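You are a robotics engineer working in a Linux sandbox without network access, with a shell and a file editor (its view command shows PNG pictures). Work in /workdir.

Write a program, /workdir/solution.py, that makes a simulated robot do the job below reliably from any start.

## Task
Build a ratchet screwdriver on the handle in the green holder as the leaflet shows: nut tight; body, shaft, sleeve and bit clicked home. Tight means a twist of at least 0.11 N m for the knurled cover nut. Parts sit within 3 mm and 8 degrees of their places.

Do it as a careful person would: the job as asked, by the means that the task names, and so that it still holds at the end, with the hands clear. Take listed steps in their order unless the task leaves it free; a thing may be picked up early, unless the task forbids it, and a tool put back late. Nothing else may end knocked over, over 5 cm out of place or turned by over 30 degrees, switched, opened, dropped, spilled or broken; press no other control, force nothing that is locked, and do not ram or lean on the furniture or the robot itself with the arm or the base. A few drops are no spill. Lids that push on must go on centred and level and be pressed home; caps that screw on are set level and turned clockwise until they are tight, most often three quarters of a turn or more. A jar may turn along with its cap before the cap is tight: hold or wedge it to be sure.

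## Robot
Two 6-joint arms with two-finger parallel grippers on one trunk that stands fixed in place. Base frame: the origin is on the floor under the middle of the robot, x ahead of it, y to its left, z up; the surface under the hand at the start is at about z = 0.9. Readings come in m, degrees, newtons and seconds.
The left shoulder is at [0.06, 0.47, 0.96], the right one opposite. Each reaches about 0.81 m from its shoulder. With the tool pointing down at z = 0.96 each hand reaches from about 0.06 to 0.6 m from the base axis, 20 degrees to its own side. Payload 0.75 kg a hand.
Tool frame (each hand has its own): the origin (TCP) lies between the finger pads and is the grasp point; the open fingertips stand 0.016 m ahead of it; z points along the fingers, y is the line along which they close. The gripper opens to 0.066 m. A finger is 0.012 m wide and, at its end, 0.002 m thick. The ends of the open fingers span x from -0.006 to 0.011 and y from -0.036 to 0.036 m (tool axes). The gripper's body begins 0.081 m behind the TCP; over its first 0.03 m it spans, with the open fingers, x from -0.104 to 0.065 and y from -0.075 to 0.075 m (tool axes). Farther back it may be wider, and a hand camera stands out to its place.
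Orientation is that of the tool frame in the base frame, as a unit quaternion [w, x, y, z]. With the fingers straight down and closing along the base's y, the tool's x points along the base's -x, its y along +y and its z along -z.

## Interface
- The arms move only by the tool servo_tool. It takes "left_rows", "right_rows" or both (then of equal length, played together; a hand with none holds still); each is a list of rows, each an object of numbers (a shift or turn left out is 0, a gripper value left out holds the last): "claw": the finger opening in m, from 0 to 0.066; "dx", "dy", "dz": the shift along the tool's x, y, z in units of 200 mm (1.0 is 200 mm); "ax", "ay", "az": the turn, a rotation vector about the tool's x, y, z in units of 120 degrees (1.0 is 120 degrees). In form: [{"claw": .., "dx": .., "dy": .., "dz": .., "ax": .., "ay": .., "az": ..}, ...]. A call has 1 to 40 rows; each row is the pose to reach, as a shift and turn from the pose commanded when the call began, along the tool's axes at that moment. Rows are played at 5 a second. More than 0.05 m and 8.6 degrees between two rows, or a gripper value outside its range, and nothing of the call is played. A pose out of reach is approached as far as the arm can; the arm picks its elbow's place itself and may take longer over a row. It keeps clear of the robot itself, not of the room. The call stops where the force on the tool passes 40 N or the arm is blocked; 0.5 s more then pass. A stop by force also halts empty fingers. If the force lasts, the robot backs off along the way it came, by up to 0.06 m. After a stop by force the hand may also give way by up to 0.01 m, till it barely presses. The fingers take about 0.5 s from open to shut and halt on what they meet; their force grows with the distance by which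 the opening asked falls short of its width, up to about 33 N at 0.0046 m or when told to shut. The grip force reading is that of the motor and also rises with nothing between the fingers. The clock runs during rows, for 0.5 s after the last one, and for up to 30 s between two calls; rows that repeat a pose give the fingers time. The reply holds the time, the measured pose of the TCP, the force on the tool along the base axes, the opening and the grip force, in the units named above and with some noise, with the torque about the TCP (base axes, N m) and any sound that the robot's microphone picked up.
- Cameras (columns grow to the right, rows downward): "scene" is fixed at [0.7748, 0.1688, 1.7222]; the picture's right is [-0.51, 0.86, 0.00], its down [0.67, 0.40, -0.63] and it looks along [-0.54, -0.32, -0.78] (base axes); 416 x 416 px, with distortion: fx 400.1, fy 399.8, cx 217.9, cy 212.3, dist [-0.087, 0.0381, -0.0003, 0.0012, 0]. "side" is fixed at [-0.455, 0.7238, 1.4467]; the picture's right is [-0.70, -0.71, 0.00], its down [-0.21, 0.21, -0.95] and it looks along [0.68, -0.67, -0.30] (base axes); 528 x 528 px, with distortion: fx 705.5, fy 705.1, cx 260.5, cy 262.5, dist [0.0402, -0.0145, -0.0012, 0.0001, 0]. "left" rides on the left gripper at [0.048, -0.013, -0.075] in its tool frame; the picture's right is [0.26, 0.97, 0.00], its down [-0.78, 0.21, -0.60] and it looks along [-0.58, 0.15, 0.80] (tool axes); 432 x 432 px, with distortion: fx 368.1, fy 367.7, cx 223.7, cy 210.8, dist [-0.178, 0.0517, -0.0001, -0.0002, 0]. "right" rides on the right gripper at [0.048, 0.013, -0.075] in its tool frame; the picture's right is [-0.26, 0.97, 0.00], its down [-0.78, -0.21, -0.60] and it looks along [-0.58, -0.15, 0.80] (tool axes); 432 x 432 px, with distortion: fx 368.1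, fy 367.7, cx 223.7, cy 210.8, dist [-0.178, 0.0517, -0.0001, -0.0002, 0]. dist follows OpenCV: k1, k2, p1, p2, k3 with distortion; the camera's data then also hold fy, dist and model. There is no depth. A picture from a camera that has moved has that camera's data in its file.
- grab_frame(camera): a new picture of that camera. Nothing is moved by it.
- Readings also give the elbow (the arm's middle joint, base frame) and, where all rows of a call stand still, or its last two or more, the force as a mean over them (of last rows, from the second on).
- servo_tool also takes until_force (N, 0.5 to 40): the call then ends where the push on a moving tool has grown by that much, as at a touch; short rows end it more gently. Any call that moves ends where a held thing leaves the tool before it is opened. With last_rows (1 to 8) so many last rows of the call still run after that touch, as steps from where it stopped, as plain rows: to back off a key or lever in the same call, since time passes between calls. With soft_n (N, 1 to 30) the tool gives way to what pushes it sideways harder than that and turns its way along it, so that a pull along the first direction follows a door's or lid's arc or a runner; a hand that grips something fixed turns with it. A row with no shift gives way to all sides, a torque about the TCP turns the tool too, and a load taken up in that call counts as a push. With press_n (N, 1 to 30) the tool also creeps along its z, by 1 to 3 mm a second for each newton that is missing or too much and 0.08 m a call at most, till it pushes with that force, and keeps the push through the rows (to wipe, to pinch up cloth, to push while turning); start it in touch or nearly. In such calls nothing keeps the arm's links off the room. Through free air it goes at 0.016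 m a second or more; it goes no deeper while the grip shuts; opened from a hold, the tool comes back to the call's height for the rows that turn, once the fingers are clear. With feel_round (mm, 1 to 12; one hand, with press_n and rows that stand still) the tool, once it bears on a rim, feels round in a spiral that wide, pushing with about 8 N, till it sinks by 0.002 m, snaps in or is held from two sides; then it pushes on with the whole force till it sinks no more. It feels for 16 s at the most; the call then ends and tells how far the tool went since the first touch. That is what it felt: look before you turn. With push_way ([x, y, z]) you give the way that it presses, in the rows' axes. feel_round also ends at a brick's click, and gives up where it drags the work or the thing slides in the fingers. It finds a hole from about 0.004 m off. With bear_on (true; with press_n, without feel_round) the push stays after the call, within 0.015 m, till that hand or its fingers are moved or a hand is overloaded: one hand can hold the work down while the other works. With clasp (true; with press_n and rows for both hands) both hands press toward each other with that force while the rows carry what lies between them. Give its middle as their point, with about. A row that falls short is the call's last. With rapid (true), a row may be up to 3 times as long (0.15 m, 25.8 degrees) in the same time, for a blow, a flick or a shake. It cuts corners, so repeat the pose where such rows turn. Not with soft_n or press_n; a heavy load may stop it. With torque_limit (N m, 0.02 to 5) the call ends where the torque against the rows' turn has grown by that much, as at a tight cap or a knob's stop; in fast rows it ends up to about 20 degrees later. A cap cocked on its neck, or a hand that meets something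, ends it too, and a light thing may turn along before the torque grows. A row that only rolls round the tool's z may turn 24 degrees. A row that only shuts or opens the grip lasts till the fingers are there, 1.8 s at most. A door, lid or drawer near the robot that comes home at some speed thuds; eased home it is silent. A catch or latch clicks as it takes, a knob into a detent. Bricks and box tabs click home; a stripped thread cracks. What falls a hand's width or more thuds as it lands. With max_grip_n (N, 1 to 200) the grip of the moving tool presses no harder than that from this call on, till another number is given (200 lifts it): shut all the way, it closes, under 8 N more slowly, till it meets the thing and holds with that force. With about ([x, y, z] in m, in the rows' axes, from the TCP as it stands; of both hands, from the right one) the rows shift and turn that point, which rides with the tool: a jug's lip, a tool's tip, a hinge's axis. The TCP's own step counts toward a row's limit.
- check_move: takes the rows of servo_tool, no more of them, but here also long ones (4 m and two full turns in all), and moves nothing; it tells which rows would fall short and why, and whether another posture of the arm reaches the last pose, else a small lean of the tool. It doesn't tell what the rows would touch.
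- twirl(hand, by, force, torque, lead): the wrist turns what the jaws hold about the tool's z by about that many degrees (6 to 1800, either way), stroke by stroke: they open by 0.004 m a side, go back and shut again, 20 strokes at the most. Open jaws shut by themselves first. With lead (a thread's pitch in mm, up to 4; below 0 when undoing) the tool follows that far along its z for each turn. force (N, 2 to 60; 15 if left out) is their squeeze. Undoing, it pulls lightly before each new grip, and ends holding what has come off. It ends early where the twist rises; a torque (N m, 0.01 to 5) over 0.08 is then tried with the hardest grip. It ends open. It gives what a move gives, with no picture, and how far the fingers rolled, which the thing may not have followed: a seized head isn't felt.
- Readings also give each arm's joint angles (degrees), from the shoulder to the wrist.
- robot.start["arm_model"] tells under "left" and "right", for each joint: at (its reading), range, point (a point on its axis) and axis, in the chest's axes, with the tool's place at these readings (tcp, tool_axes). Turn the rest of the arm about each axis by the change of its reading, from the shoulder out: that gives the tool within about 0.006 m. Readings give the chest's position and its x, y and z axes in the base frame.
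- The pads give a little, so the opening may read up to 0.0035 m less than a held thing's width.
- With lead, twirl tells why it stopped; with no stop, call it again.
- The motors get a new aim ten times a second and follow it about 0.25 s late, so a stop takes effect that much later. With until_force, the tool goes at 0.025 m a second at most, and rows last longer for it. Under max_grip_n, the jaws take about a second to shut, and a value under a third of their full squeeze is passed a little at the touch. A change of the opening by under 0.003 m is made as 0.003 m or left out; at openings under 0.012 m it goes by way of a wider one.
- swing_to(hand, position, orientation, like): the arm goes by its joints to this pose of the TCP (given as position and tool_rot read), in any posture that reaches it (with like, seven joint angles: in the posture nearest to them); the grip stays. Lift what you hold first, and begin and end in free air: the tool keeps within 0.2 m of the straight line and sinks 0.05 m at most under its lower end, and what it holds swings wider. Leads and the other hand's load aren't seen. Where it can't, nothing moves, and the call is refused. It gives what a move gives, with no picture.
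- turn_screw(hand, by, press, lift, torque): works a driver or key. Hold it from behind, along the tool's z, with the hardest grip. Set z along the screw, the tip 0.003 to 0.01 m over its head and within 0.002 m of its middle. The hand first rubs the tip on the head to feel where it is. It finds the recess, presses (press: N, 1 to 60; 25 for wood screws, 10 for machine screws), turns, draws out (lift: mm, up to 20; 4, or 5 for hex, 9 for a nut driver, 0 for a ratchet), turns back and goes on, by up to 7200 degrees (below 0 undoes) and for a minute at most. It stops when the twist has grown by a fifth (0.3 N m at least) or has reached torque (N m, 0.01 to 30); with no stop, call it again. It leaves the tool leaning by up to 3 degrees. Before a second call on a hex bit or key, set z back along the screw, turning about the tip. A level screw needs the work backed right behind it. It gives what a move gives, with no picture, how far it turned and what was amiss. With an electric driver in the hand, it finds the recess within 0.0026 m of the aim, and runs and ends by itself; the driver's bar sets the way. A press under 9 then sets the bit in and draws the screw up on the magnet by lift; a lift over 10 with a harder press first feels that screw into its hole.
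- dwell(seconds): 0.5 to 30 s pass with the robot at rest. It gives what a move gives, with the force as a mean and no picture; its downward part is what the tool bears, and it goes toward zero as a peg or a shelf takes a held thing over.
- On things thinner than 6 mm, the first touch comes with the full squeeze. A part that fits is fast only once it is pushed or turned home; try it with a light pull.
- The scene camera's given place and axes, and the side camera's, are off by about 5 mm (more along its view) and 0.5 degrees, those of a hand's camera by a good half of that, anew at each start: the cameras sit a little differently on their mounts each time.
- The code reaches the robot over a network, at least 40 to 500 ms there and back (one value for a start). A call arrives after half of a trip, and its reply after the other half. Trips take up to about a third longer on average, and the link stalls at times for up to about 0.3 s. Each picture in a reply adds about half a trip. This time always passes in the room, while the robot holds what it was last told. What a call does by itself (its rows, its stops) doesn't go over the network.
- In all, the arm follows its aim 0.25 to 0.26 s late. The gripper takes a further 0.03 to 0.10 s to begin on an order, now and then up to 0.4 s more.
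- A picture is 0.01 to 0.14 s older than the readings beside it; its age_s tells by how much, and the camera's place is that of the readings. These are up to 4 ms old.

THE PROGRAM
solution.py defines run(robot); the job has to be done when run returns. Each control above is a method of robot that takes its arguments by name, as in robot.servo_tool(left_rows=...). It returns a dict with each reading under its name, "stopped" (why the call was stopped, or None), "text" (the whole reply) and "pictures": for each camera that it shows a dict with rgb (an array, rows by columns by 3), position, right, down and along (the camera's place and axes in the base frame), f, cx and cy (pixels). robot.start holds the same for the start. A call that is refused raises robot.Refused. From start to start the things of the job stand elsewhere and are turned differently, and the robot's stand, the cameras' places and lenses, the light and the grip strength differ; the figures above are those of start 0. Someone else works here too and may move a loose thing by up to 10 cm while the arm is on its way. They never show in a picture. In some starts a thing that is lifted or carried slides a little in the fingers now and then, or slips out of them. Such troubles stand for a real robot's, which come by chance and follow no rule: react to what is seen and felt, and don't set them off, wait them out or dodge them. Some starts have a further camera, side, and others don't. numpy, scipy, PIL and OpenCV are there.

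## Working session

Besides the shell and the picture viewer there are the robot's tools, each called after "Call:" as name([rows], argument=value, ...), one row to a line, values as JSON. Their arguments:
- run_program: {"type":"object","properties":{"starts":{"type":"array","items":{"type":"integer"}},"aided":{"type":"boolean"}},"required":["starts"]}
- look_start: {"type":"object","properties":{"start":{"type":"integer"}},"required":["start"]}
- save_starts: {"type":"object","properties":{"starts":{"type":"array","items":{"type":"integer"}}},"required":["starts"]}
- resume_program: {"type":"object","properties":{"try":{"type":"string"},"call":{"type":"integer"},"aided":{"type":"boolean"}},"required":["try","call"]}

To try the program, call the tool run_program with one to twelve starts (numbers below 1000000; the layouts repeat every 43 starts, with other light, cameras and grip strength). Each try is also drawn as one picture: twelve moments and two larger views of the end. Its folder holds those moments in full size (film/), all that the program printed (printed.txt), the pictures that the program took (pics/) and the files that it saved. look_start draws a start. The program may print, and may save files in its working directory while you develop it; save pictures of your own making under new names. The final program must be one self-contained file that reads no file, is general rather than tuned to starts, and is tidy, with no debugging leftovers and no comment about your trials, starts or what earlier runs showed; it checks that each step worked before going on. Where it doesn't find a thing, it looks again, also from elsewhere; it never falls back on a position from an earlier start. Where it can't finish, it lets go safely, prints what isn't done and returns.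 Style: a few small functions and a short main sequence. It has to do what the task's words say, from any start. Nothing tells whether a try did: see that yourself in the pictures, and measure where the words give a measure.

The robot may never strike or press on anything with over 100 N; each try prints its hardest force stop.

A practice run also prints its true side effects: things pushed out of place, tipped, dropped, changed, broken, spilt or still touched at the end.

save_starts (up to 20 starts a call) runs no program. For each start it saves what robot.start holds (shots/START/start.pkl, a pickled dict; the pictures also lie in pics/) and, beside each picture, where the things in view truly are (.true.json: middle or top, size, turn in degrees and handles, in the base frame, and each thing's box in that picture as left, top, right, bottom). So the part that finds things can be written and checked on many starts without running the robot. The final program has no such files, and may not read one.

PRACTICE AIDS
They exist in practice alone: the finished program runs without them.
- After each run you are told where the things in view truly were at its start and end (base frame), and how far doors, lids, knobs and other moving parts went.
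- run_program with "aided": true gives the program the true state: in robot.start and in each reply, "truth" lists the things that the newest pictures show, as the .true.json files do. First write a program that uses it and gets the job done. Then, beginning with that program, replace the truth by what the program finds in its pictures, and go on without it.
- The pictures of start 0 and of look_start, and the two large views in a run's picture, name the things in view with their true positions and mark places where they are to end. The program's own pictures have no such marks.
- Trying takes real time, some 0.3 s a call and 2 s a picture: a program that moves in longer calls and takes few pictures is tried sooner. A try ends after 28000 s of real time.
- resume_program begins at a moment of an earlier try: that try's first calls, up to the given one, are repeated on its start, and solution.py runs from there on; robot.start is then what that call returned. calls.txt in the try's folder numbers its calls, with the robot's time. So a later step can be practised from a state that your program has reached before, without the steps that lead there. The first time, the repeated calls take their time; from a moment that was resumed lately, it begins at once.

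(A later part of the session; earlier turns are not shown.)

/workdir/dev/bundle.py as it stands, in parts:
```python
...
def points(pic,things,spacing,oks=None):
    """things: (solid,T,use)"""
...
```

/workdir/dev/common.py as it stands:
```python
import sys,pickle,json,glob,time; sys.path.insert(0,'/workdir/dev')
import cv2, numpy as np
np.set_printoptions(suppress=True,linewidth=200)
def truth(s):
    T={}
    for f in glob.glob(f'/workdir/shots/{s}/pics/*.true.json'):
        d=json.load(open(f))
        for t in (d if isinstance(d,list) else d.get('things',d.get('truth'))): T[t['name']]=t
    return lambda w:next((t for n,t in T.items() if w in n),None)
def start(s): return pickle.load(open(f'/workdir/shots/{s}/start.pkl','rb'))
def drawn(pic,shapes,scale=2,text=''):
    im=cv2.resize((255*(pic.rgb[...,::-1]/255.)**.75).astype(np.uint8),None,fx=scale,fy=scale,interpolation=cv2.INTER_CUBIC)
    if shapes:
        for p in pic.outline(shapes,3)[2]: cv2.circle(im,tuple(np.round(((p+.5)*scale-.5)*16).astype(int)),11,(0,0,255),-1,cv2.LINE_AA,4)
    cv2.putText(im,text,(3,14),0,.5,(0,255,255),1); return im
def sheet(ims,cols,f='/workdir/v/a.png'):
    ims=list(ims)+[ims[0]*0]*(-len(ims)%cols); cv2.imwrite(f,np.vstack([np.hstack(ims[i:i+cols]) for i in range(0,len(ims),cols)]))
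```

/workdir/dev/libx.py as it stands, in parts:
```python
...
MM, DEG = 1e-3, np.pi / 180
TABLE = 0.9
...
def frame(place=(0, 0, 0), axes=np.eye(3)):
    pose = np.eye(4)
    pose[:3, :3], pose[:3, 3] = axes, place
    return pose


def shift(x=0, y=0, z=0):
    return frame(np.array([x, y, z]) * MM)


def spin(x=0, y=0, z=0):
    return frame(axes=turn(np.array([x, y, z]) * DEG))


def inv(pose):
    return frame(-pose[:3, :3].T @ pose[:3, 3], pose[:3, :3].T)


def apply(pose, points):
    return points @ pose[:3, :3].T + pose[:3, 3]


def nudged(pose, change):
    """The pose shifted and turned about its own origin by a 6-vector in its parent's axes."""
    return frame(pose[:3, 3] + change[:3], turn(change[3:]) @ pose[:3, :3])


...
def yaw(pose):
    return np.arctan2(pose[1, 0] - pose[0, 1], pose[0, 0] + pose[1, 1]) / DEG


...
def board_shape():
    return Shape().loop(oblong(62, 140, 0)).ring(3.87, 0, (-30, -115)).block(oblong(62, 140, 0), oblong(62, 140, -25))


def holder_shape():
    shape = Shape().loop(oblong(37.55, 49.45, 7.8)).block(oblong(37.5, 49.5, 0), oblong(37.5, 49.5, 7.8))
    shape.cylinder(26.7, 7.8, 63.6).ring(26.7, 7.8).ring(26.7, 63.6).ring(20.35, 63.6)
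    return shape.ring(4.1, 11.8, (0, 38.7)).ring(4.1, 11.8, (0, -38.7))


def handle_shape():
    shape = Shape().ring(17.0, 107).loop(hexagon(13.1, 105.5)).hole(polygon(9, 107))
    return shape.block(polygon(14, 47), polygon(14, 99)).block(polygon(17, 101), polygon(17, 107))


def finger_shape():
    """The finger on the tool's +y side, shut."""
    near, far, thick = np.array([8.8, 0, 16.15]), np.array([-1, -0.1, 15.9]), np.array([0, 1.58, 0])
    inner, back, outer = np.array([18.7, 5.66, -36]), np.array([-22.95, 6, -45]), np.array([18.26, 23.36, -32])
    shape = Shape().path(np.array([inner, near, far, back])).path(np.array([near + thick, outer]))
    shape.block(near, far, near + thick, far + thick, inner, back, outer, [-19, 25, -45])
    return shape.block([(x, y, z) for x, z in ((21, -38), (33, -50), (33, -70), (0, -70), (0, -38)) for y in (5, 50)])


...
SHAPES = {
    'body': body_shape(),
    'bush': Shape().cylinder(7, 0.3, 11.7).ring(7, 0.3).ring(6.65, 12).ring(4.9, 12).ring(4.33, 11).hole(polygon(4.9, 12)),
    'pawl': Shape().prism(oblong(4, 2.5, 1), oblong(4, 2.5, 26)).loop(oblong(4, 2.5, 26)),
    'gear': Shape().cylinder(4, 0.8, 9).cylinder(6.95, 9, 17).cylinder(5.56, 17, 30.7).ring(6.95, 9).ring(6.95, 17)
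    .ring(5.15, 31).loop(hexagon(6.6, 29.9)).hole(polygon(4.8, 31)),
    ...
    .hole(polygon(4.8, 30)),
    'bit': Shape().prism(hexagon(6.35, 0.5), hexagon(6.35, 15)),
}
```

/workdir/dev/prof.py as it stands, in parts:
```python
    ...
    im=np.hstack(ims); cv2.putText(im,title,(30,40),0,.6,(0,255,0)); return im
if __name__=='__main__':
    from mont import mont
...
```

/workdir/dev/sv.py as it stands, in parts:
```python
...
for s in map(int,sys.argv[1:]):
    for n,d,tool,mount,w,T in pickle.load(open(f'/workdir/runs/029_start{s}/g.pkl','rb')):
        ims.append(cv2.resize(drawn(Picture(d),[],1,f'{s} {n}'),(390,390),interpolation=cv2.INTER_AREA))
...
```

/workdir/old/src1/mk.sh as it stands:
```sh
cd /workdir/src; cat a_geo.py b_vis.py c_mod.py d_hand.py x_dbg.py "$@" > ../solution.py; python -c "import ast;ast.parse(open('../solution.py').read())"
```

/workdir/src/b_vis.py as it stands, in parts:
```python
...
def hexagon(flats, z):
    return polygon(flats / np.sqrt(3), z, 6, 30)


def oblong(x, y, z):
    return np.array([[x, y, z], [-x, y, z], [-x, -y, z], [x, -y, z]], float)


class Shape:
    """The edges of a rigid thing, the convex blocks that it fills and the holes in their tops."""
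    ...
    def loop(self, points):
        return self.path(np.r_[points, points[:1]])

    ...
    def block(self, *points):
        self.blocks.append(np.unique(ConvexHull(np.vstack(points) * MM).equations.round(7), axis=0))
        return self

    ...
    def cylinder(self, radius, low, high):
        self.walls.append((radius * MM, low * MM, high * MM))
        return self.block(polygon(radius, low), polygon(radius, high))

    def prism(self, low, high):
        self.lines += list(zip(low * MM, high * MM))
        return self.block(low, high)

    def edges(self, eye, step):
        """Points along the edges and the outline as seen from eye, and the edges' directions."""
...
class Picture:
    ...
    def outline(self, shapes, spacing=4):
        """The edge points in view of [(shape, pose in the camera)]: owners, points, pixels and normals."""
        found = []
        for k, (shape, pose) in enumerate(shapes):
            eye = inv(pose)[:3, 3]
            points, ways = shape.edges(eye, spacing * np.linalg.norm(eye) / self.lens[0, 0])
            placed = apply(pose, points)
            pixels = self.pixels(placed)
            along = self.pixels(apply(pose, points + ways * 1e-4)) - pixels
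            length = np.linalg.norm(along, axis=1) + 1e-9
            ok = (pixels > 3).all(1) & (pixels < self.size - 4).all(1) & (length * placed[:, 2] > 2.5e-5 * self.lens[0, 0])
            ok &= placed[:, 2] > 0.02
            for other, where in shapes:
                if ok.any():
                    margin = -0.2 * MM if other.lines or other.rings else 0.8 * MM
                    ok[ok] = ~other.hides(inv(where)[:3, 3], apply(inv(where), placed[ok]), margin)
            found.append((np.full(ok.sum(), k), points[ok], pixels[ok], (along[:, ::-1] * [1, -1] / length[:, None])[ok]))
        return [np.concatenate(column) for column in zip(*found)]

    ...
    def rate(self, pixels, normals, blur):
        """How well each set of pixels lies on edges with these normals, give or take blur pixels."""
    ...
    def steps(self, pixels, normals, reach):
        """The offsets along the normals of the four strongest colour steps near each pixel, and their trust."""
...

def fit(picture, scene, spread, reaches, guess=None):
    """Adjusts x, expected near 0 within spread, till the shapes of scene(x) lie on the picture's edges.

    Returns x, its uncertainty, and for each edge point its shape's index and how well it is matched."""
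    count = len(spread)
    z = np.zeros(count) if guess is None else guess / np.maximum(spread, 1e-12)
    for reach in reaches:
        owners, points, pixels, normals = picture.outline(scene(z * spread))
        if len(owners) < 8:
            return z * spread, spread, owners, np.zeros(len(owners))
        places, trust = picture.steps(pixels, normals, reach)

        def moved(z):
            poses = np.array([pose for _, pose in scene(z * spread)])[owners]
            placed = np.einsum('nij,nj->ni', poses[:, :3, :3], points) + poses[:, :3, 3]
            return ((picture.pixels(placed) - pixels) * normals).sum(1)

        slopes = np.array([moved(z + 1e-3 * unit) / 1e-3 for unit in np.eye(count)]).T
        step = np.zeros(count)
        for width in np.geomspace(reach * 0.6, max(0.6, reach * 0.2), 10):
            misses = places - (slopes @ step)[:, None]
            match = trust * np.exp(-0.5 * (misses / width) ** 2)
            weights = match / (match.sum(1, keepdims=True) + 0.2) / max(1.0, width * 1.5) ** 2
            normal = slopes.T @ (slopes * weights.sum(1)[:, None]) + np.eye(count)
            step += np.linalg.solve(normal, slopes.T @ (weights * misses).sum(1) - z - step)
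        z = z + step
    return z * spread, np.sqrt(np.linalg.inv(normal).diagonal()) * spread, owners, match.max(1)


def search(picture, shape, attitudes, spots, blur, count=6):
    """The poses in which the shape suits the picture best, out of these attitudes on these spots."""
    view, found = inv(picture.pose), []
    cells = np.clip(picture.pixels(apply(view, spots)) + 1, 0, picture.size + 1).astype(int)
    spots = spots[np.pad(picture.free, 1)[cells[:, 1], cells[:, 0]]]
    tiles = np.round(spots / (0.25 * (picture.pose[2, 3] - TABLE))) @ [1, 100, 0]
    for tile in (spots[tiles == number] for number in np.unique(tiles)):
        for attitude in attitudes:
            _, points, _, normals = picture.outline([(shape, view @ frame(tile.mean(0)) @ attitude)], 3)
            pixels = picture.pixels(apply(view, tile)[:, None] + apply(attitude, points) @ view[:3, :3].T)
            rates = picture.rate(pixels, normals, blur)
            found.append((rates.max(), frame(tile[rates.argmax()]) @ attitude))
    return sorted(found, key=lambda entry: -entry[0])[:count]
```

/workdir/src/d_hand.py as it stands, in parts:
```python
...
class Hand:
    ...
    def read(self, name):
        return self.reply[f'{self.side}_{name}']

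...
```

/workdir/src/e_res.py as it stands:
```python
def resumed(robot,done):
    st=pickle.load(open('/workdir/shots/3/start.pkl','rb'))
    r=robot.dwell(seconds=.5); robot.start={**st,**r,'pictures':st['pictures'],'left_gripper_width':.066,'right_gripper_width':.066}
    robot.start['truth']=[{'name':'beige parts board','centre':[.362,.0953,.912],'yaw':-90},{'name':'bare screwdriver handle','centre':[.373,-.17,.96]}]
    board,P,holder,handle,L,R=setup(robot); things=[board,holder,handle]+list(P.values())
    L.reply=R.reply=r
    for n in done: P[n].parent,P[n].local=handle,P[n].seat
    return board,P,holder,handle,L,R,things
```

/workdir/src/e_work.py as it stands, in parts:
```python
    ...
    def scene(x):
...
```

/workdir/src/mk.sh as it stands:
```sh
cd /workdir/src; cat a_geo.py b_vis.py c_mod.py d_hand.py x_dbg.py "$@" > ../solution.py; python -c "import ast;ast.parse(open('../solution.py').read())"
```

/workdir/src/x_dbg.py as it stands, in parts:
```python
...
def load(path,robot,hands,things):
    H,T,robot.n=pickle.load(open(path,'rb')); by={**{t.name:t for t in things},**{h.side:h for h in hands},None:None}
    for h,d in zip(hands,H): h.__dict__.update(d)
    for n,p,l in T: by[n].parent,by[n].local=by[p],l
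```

View /workdir/v/a.png

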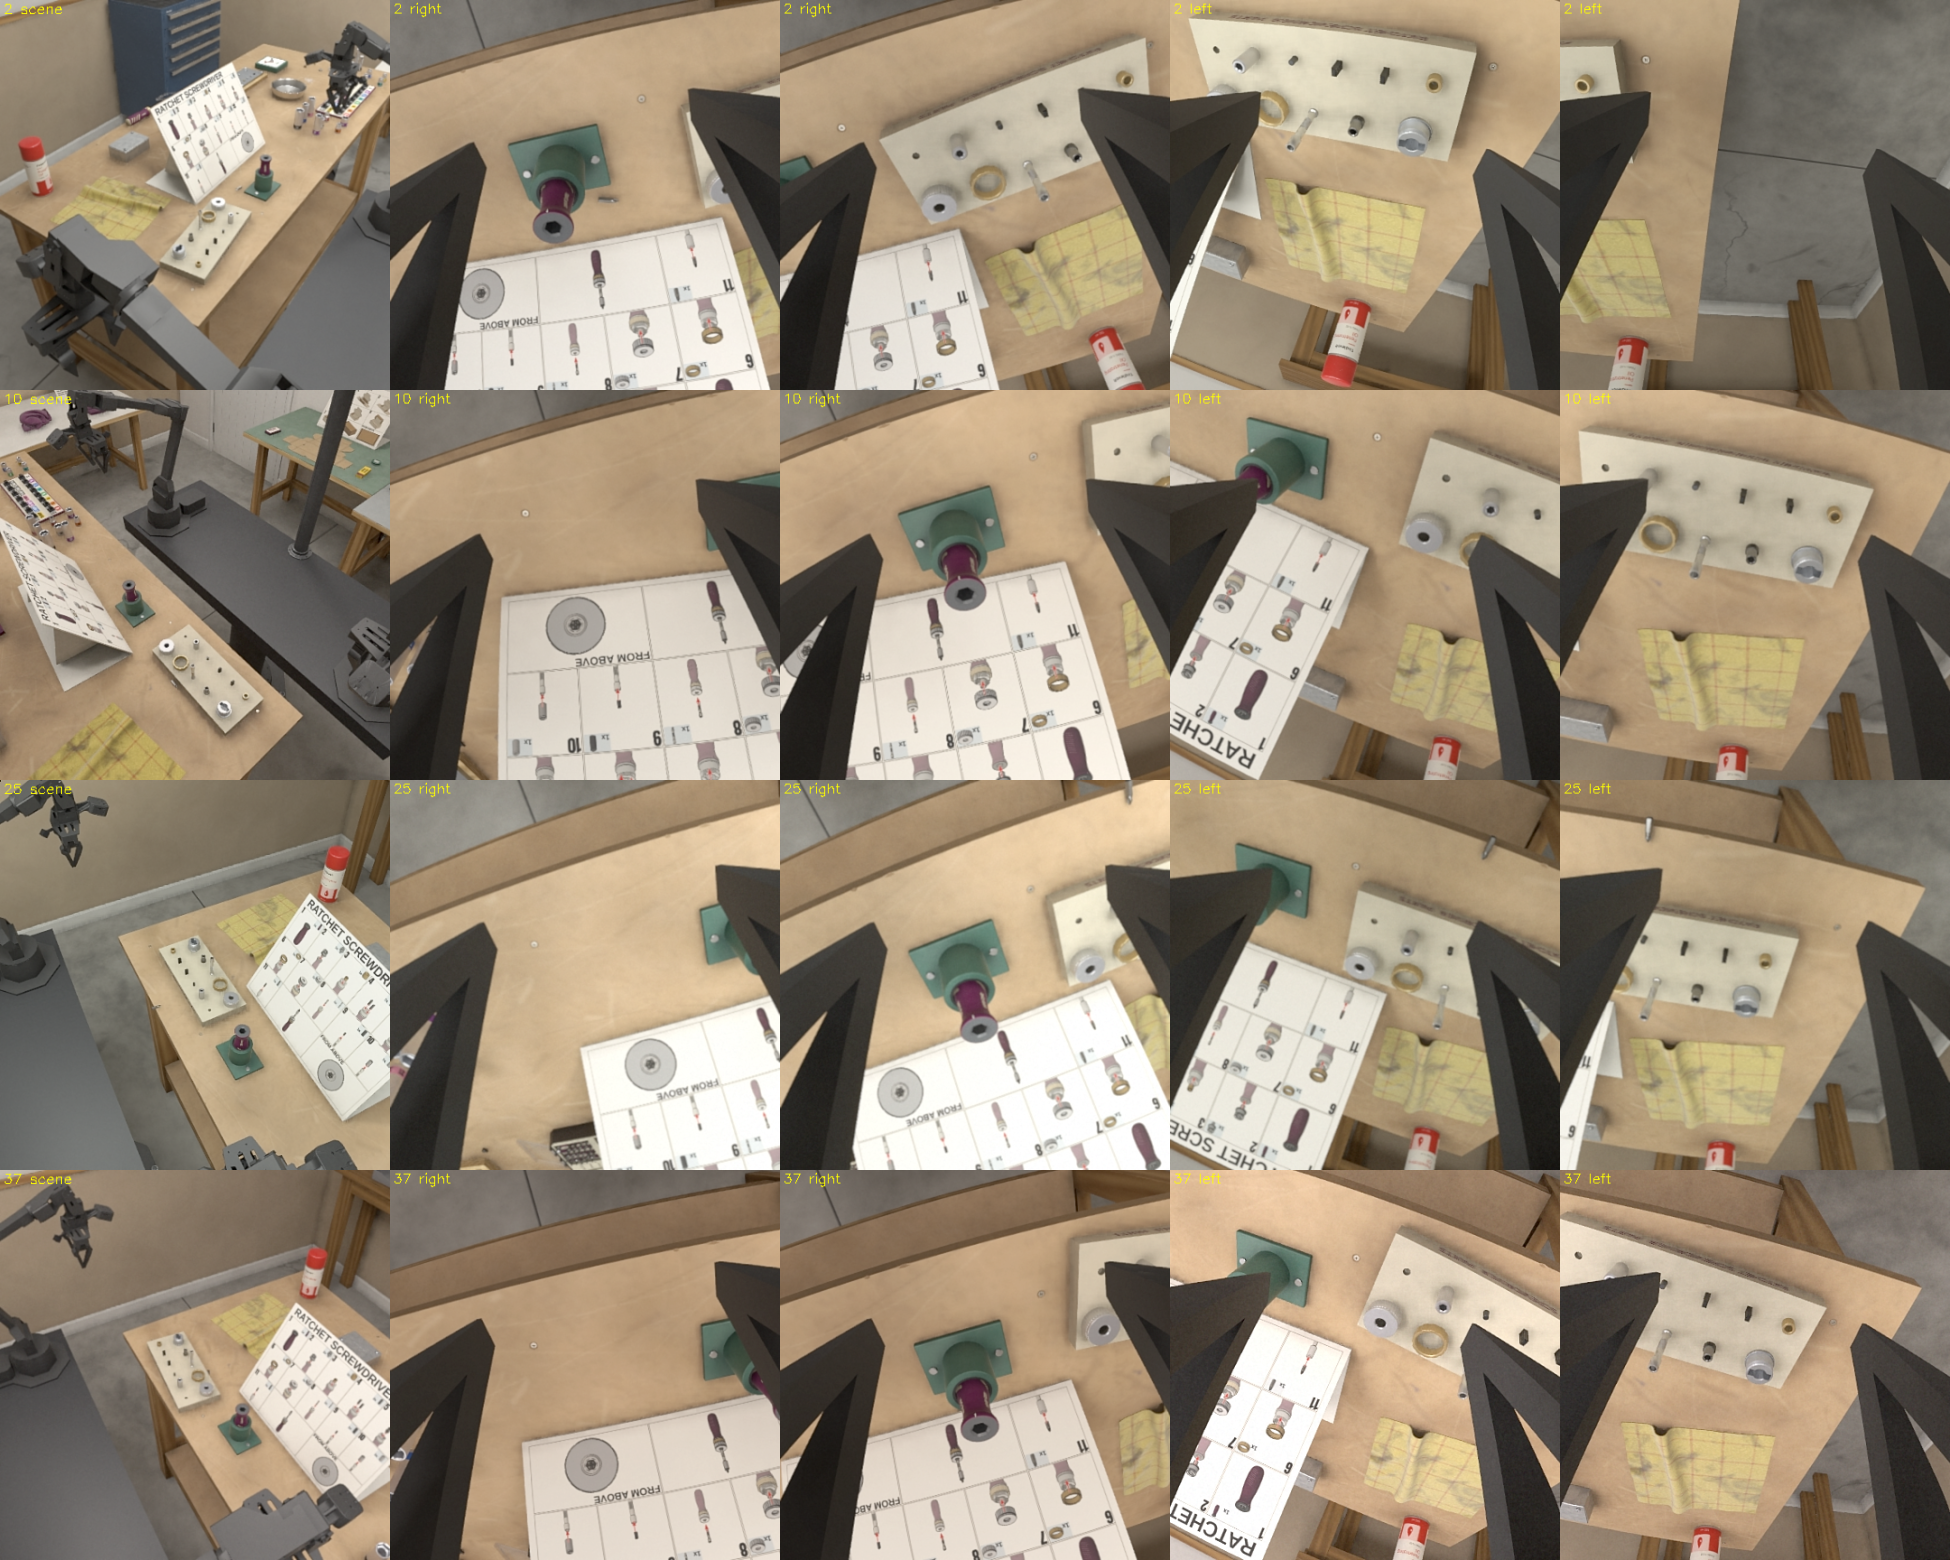

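```bash
cd /workdir/src; python - <<'E'
s=open('b_vis.py').read()
a=s.index('def search(')
s=s[:a]+'''def search(picture, view, shapes, attitudes, spots, blur):
    """The poses, best first, in which a group of [(shape, pose)] suits the picture: these attitudes on these spots."""
    cells = np.clip(picture.pixels(apply(view, spots)) + 1, 0, picture.size + 1).astype(int)
    spots, found = spots[np.pad(picture.free, 1)[cells[:, 1], cells[:, 0]]], []
    tiles = np.round(spots / (0.25 * (inv(view)[2, 3] - TABLE))) @ [1, 100, 0]
    for tile in (spots[tiles == number] for number in np.unique(tiles)):
        for attitude in attitudes:
            base = view @ frame(tile.mean(0)) @ attitude
            _, placed, _, normals = picture.outline([(shape, base @ pose) for shape, pose in shapes], 2 * blur)
            rates = picture.rate(picture.pixels(placed + (tile - tile.mean(0))[:, None] @ view[:3, :3].T), normals, blur)
            found.append((rates.max(), frame(tile[rates.argmax()]) @ attitude))
    return [pose for _, pose in sorted(found, key=lambda entry: -entry[0])]
'''
s=s.replace("found.append((np.full(ok.sum(), k), points[ok],","found.append((np.full(ok.sum(), k), placed[ok],")
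s=s.replace("owners, points, pixels and normals","owners, places, pixels and normals")
a=s.index('def fit('); b=s.index('def search(')
s=s[:a]+'''def linearised(picture, scene, z):
    """The outline of scene(z): owners, pixels, normals, and how the pixels move with z."""
    shapes = scene(z)
    owners, placed, pixels, normals = picture.outline(shapes)
    slopes = []
    for unit in np.eye(len(z)):
        moves = np.array([pose @ inv(old) for (_, pose), (_, old) in zip(scene(z + 1e-3 * unit), shapes)])[owners]
        slopes.append((picture.pixels(np.einsum('nij,nj->ni', moves[:, :3, :3], placed) + moves[:, :3, 3]) - pixels) / 1e-3)
    return owners, pixels, normals, np.array(slopes)


def guesses(picture, scene, count):
    """Likely values of z, by rating random ones on ever sharper edges and breeding from the best."""
    _, pixels, normals, slopes = linearised(picture, scene, np.zeros(count))
    if len(pixels) < 8:
        return []
    few, random = slice(0, None, len(pixels) // 200 + 1), np.random.default_rng(0)
    pixels, normals, slopes = pixels[few], normals[few], slopes[:, few]
    scatter = np.median(np.linalg.norm(slopes, axis=(0, 2))) + 0.1
    best, noise = np.zeros((1, count)), 1.2
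    for blur in [blur for blur in (12, 7, 4, 2) if blur <= max(scatter, 2)]:
        for _ in range(2):
            z = best[random.integers(len(best), size=1500)] + random.normal(0, noise, (1500, count))
            rates = picture.rate(pixels + np.tensordot(z, slopes, 1), normals, blur) - 0.002 * (z ** 2).sum(1)
            best, noise = z[np.argsort(-rates)[:30]], min(noise * 0.7, 1.2 * blur / scatter)
    return [best[0]]


def refined(picture, scene, z):
    """Lays the outline of scene(z) on the nearest edges. Returns a score, z, the points' owners and their match."""
    for reach in (7, 4, 2.5):
        owners, pixels, normals, slopes = linearised(picture, scene, z)
        if len(owners) < 8:
            return 0, z, owners, np.zeros(len(owners))
        places, trust = picture.steps(pixels, normals, reach)
        slopes, step = (slopes * normals).sum(2).T, np.zeros(len(z))
        for width in np.geomspace(reach * 0.6, max(0.6, reach * 0.2), 10):
            misses = places - (slopes @ step)[:, None]
            match = trust * np.exp(-0.5 * (misses / width) ** 2)
            weights = match / (match.sum(1, keepdims=True) + 0.2) / max(1.0, width * 1.5) ** 2
            normal = slopes.T @ (slopes * weights.sum(1)[:, None]) + np.eye(len(z))
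            step += np.linalg.solve(normal, slopes.T @ (weights * misses).sum(1) - z - step)
        z = z + step
    return (match.max(1).sum() - z @ z / 2) / (len(match) + 5), z, owners, match.max(1)


def fit(picture, scene, spread):
    """Adjusts x, expected near 0 within spread, till the [(shape, pose)] of scene(x) lie on the picture's edges.

    Returns a score, x, and for each edge point its shape's index and how well it is matched."""
    def scaled(z):
        return scene(z * spread)

    starts = [np.zeros(len(spread))] + guesses(picture, scaled, len(spread))
    score, z, owners, match = max((refined(picture, scaled, z) for z in starts), key=lambda result: result[0])
    return score, z * spread, owners, match


'''+s[b:]
open('b_vis.py','w').write(s)
s=open('c_mod.py').read()
s=s.replace("""def finger_shape():""",'''def leaflet_shape():
    sheet = np.array([[-95, 210, 6], [-95, -210, 6], [56, -210, 265], [56, 210, 265]], float)
    return Shape().loop(sheet).block(sheet, oblong(96, 210, 0))


def finger_shape():''')
s=s.replace("""    'bit': Shape().prism(hexagon(6.35, 0.5), hexagon(6.35, 15)),""","""    'bit': Shape().prism(hexagon(6.35, 0.5), hexagon(6.35, 14)).loop(hexagon(6.35, 0.3)).cylinder(2.8, 14, 19.5),""")
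open('c_mod.py','w').write(s)
E
cd ..; cat src/a_geo.py src/b_vis.py src/c_mod.py > dev/libx.py; cat > dev/gs.py <<'E'
from common import *; from libx import *
SEAT={'body':(30,100,-20),'bush':(-30,110,0),'pawl1':(-30,65,-9),'pawl2':(-30,20,-9),'gear':(30,40,-9),'collar':(30,-58,0),'nut':(30,-116,0),'shaft':(30,-10,-12),'magnet':(-30,-25,-4),'sleeve':(-30,-70,0)}
BOARD=[(board_shape(),np.eye(4))]+[(SHAPES[n.rstrip('12')],shift(*p)) for n,p in SEAT.items()]
HOLD=[(holder_shape(),np.eye(4)),(handle_shape(),shift(z=8))]
def grid(x0,x1,y0,y1,z,step): return np.mgrid[x0:x1:step,y0:y1:step,z:z+step/2:step].reshape(3,-1).T
def locate(pic,shapes,atts,spots,blur):
    view=inv(pic.pose); res=[]
    for pose in search(pic,view,shapes,atts,spots,blur)[:4]:
        sc,x,o,m=fit(pic,lambda x:[(s,view@pose@nudged(np.eye(4),x)@p) for s,p in shapes],np.array([4,4,4,.5,.5,2])*np.repeat([MM,DEG],3))
        res.append((sc,len(o),pose@nudged(np.eye(4),x)))
    return res
if __name__=='__main__':
  ims=[]
  for s in map(int,sys.argv[1:]):
    G=pickle.load(open(f'/workdir/runs/029_start{s}/g.pkl','rb')); pic=Picture(G[0][1]); T={t['name']:t for g in G for t in g[5]}; sh=[]
    for name,shapes,atts,z in (('bare screwdriver handle',HOLD,[spin(z=a) for a in (-20,0,20)],.9),('beige parts board',BOARD,[spin(z=a) for a in range(-60,61,5)],.925)):
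        t0=time.time(); r=locate(pic,shapes,atts,grid(.25,.62,-.45,.35,z,.006),2); c=np.array(T[name]['centre'][:2])
        print(s,name[:5],'%.1fs'%(time.time()-t0),*[f'{a:.2f}/{n} {((p[:2,3]-c)/MM).round(0)} {yaw(p)-90-T[name]["yaw"]:.0f} |' for a,n,p in r])
        sh+=[(a,inv(pic.pose)@max(r,key=lambda r:r[0])[2]@b) for a,b in shapes]
    ims.append(drawn(pic,sh,1.15,str(s)))
  sheet(ims,4)
E
python dev/gs.py 1 2 5 6 9 10 14 17 19 24 25 37
```

```text
1 bare  0.4s 0.65/99 [ 11. -13.] 0 | 0.62/98 [ 12. -16.] -0 | 0.48/101 [ 14. -19.] -20 | 0.46/100 [ 14. -20.] 19 |
1 beige 12.6s 0.50/460 [ 8. -6.] 1 | 0.50/460 [ 8. -6.] 1 | 0.21/418 [  73. -211.] 2 | 0.20/421 [  53. -212.] -9 |
2 bare  0.3s 0.56/83 [-3. 14.] -1 | 0.56/83 [-1.  9.] -1 | 0.46/88 [-2. 13.] -18 | 0.44/86 [-1. 11.] 19 |
2 beige 10.9s 0.64/418 [-1.  9.] -0 | 0.64/416 [-1.  9.] -0 | 0.63/418 [-2. 10.] -0 | 0.57/418 [-4. 12.] -0 |
5 bare  0.3s 0.58/99 [ 3. -3.] 0 | 0.48/91 [ 6. -1.] -18 | 0.45/104 [ 5. -0.] 18 | 0.30/82 [-47. 298.] -1 |
5 beige 11.0s 0.67/408 [ 3. -3.] -0 | 0.67/408 [ 3. -3.] -0 | 0.66/408 [ 4. -2.] -0 | 0.65/408 [ 3. -3.] -0 |
6 bare  0.3s 0.41/98 [ 8. 17.] 0 | 0.30/87 [-13. 244.] -1 | 0.30/80 [170. 364.] -21 | 0.29/90 [ 38. 261.] 21 |
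6 beige 11.2s 0.34/377 [23. 95.] -7 | 0.33/379 [25. 99.] -7 | 0.28/389 [ -5. -26.] -9 | 0.33/389 [17. 93.] -3 |
9 bare  0.3s 0.60/94 [ 2. -3.] -0 | 0.46/90 [ 1. -4.] -18 | 0.46/102 [ 2. -4.] 17 | 0.20/107 [ 31. 187.] 1 |
9 beige 11.9s 0.68/439 [ 4. -1.] -0 | 0.67/440 [ 4. -1.] -0 | 0.66/440 [ 5. -1.] -0 | 0.66/439 [ 5. -1.] -0 |
10 bare  0.3s 0.66/86 [1. 4.] -0 | 0.49/87 [-1.  3.] -19 | 0.48/89 [-0.  4.] 19 | 0.19/90 [18. 40.] -20 |
10 beige 11.7s 0.68/438 [1. 3.] -1 | 0.67/437 [1. 3.] -1 | 0.67/438 [1. 3.] -0 | 0.34/389 [ 177. -570.] -11 |
14 bare  0.3s 0.73/109 [-1.  1.] 0 | 0.48/102 [-3.  3.] 18 | 0.47/109 [-1.  2.] -17 | 0.24/91 [ 13. 257.] 20 |
14 beige 10.0s 0.68/428 [-3.  3.] 0 | 0.68/428 [-3.  3.] -0 | 0.68/428 [-4.  4.] -0 | 0.68/428 [-3.  4.] 0 |
17 bare  0.4s 0.64/97 [-2. 12.] 1 | 0.50/95 [-2. 11.] 19 | 0.47/107 [-2. 11.] -16 | 0.20/96 [126. 113.] 21 |
17 beige 12.5s 0.71/461 [5. 3.] -0 | 0.70/460 [5. 3.] -0 | 0.70/461 [5. 3.] -0 | 0.67/461 [5. 3.] -0 |
19 bare  0.4s 0.55/94 [13. 14.] 1 | 0.45/96 [14. 16.] 18 | 0.43/85 [18. 17.] -18 | 0.31/95 [  98. -159.] -0 |
19 beige 10.1s 0.65/395 [11. 16.] 0 | 0.64/396 [13. 18.] 1 | 0.64/395 [11. 16.] 0 | 0.61/396 [14. 19.] 1 |
24 bare  0.5s 0.58/102 [-15. -13.] 0 | 0.46/97 [-10.  -9.] -18 | 0.44/108 [-10.  -9.] 17 | 0.26/99 [ 105. -152.] -19 |
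24 beige 12.7s 0.68/418 [-10. -11.] -0 | 0.67/418 [-10. -11.] 0 | 0.66/418 [-11. -12.] -0 | 0.66/418 [-10. -10.] 0 |
25 bare  0.4s 0.65/103 [7. 3.] -0 | 0.50/104 [9. 5.] -20 | 0.48/111 [8. 5.] 18 | 0.63/103 [8. 4.] -0 |
25 beige 12.6s 0.70/429 [8. 4.] 0 | 0.70/428 [8. 4.] 0 | 0.69/429 [8. 4.] 0 | 0.66/429 [9. 5.] 0 |
37 bare  0.4s 0.62/96 [-14. -12.] -0 | 0.40/94 [-12. -10.] -21 | 0.40/105 [-13. -10.] 18 | 0.26/99 [  89. -211.] -20 |
37 beige 12.6s 0.63/414 [-12. -12.] 0 | 0.62/414 [-12. -12.] 0 | 0.62/414 [-11. -12.] 0 | 0.60/414 [-11. -12.] 0 |
```

```bash
cd /workdir; ls; ls src dev | head -100; cat mk.sh; wc -l src/*.py; cat src/a_geo.py
```

```text
dev
old
pics
runs
shots
solution.py
src
start0
v
dev:
bundle.py
cal_f.pkl
cal_f.py
cal_h.py
cal_p.pkl
cal_p.py
cam0.py
common.py
crop.py
e1.py
e2.py
e3.py
fits.pkl
gr.py
gs.py
lead.py
lf.py
lib0.py
lib1.py
libx.py
mod0.py
mod1.py
mont.py
plot.py
prof.py
reach.py
stiff.py
sv.py
t1.py
t2.py
t3.py
t4.py
t5.pkl
t5.py
t6.py
tab.py
vis.py

src:
a_geo.py
b_vis.py
c_mod.py
d_hand.py
e23.py
e_res.py
e_set.py
e_work.py
mk.sh
x_dbg.py
   96 src/a_geo.py
  242 src/b_vis.py
   62 src/c_mod.py
  163 src/d_hand.py
   11 src/e23.py
    8 src/e_res.py
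   43 src/e_set.py
  170 src/e_work.py
   38 src/x_dbg.py
  833 total
"""Builds the ratchet screwdriver on the handle in the green holder.

Poses are 4x4 matrices in the base frame, in metres; the sizes of things are in millimetres.
"""
import cv2
import numpy as np
from scipy.spatial import ConvexHull
from scipy.spatial.transform import Rotation

MM, DEG = 1e-3, np.pi / 180
TABLE = 0.9


# ---------------------------------------------------------------- poses

def turn(vector):
    return cv2.Rodrigues(np.asarray(vector, float))[0]


def frame(place=(0, 0, 0), axes=np.eye(3)):
    pose = np.eye(4)
    pose[:3, :3], pose[:3, 3] = axes, place
    return pose


def shift(x=0, y=0, z=0):
    return frame(np.array([x, y, z]) * MM)


def spin(x=0, y=0, z=0):
    return frame(axes=turn(np.array([x, y, z]) * DEG))


def inv(pose):
    return frame(-pose[:3, :3].T @ pose[:3, 3], pose[:3, :3].T)


def apply(pose, points):
    return points @ pose[:3, :3].T + pose[:3, 3]


def nudged(pose, change):
    """The pose shifted and turned about its own origin by a 6-vector in its parent's axes."""
    return frame(pose[:3, 3] + change[:3], turn(change[3:]) @ pose[:3, :3])


def change(start, end):
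    return np.r_[end[:3, 3] - start[:3, 3], Rotation.from_matrix(end[:3, :3] @ start[:3, :3].T).as_rotvec()]


def between(start, end, step, angle):
    """Poses along the straight way from start to end, at most step mm and angle degrees apart."""
    whole = change(start, end)
    count = int(max(np.linalg.norm(whole[:3]) / (step * MM), np.linalg.norm(whole[3:]) / (angle * DEG))) + 1
    return [nudged(start, whole * (k + 1) / count) for k in range(count)]


def yaw(pose):
    return np.arctan2(pose[1, 0] - pose[0, 1], pose[0, 0] + pose[1, 1]) / DEG


def wrap(angle, period=360):
    return (angle + period / 2) % period - period / 2


# ---------------------------------------------------------------- the arms' kinematics

SHOULDER = {'left': np.array([0.06, 0.47, 0.96]), 'right': np.array([0.06, -0.47, 0.96])}
UPPER_ARM, FOREARM, WRIST_TO_TCP, ELBOW_BEND = 0.3059, 0.3, 0.1997, 11.25 * DEG


def forward(side, q):
    waist = turn([0, 0, q[0]])
    upper, fore = waist @ turn([0, q[1] + ELBOW_BEND, 0]), waist @ turn([0, q[1] + q[2], 0])
    axes = fore @ turn([0, 0, q[3]]) @ turn([0, q[4], 0]) @ turn([0, 0, q[5]])
    return frame(SHOULDER[side] + upper[:, 2] * UPPER_ARM + fore[:, 2] * FOREARM + axes[:, 2] * WRIST_TO_TCP, axes)


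def joints(side, pose):
    """The joint angles for a pose of the TCP; beyond reach, those of the stretched arm."""
    wrist = pose[:3, 3] - pose[:3, 2] * WRIST_TO_TCP - SHOULDER[side]
    elbow = np.arccos(np.clip((wrist @ wrist - UPPER_ARM ** 2 - FOREARM ** 2) / (2 * UPPER_ARM * FOREARM), -1, 1))
    waist = np.arctan2(wrist[1], wrist[0])
    upper = np.arctan2(np.hypot(*wrist[:2]), wrist[2]) - np.arctan2(FOREARM * np.sin(elbow), UPPER_ARM + FOREARM * np.cos(elbow))
    w = (turn([0, 0, waist]) @ turn([0, upper + elbow, 0])).T @ pose[:3, :3]
    return np.array([waist, upper - ELBOW_BEND, elbow + ELBOW_BEND,
                     np.arctan2(w[1, 2], w[0, 2]), np.arccos(w[2, 2]), np.arctan2(w[2, 1], -w[2, 0])])


def bearing(side, place):
    return np.arctan2(*(place - SHOULDER[side])[1::-1]) / DEG


def pointing(heading, lean):
    """Fingers down, leaning out along the heading by lean degrees, with the camera behind them."""
    return spin(z=heading) @ spin(y=180 - lean)cat: mk.sh: No such file or directory
```

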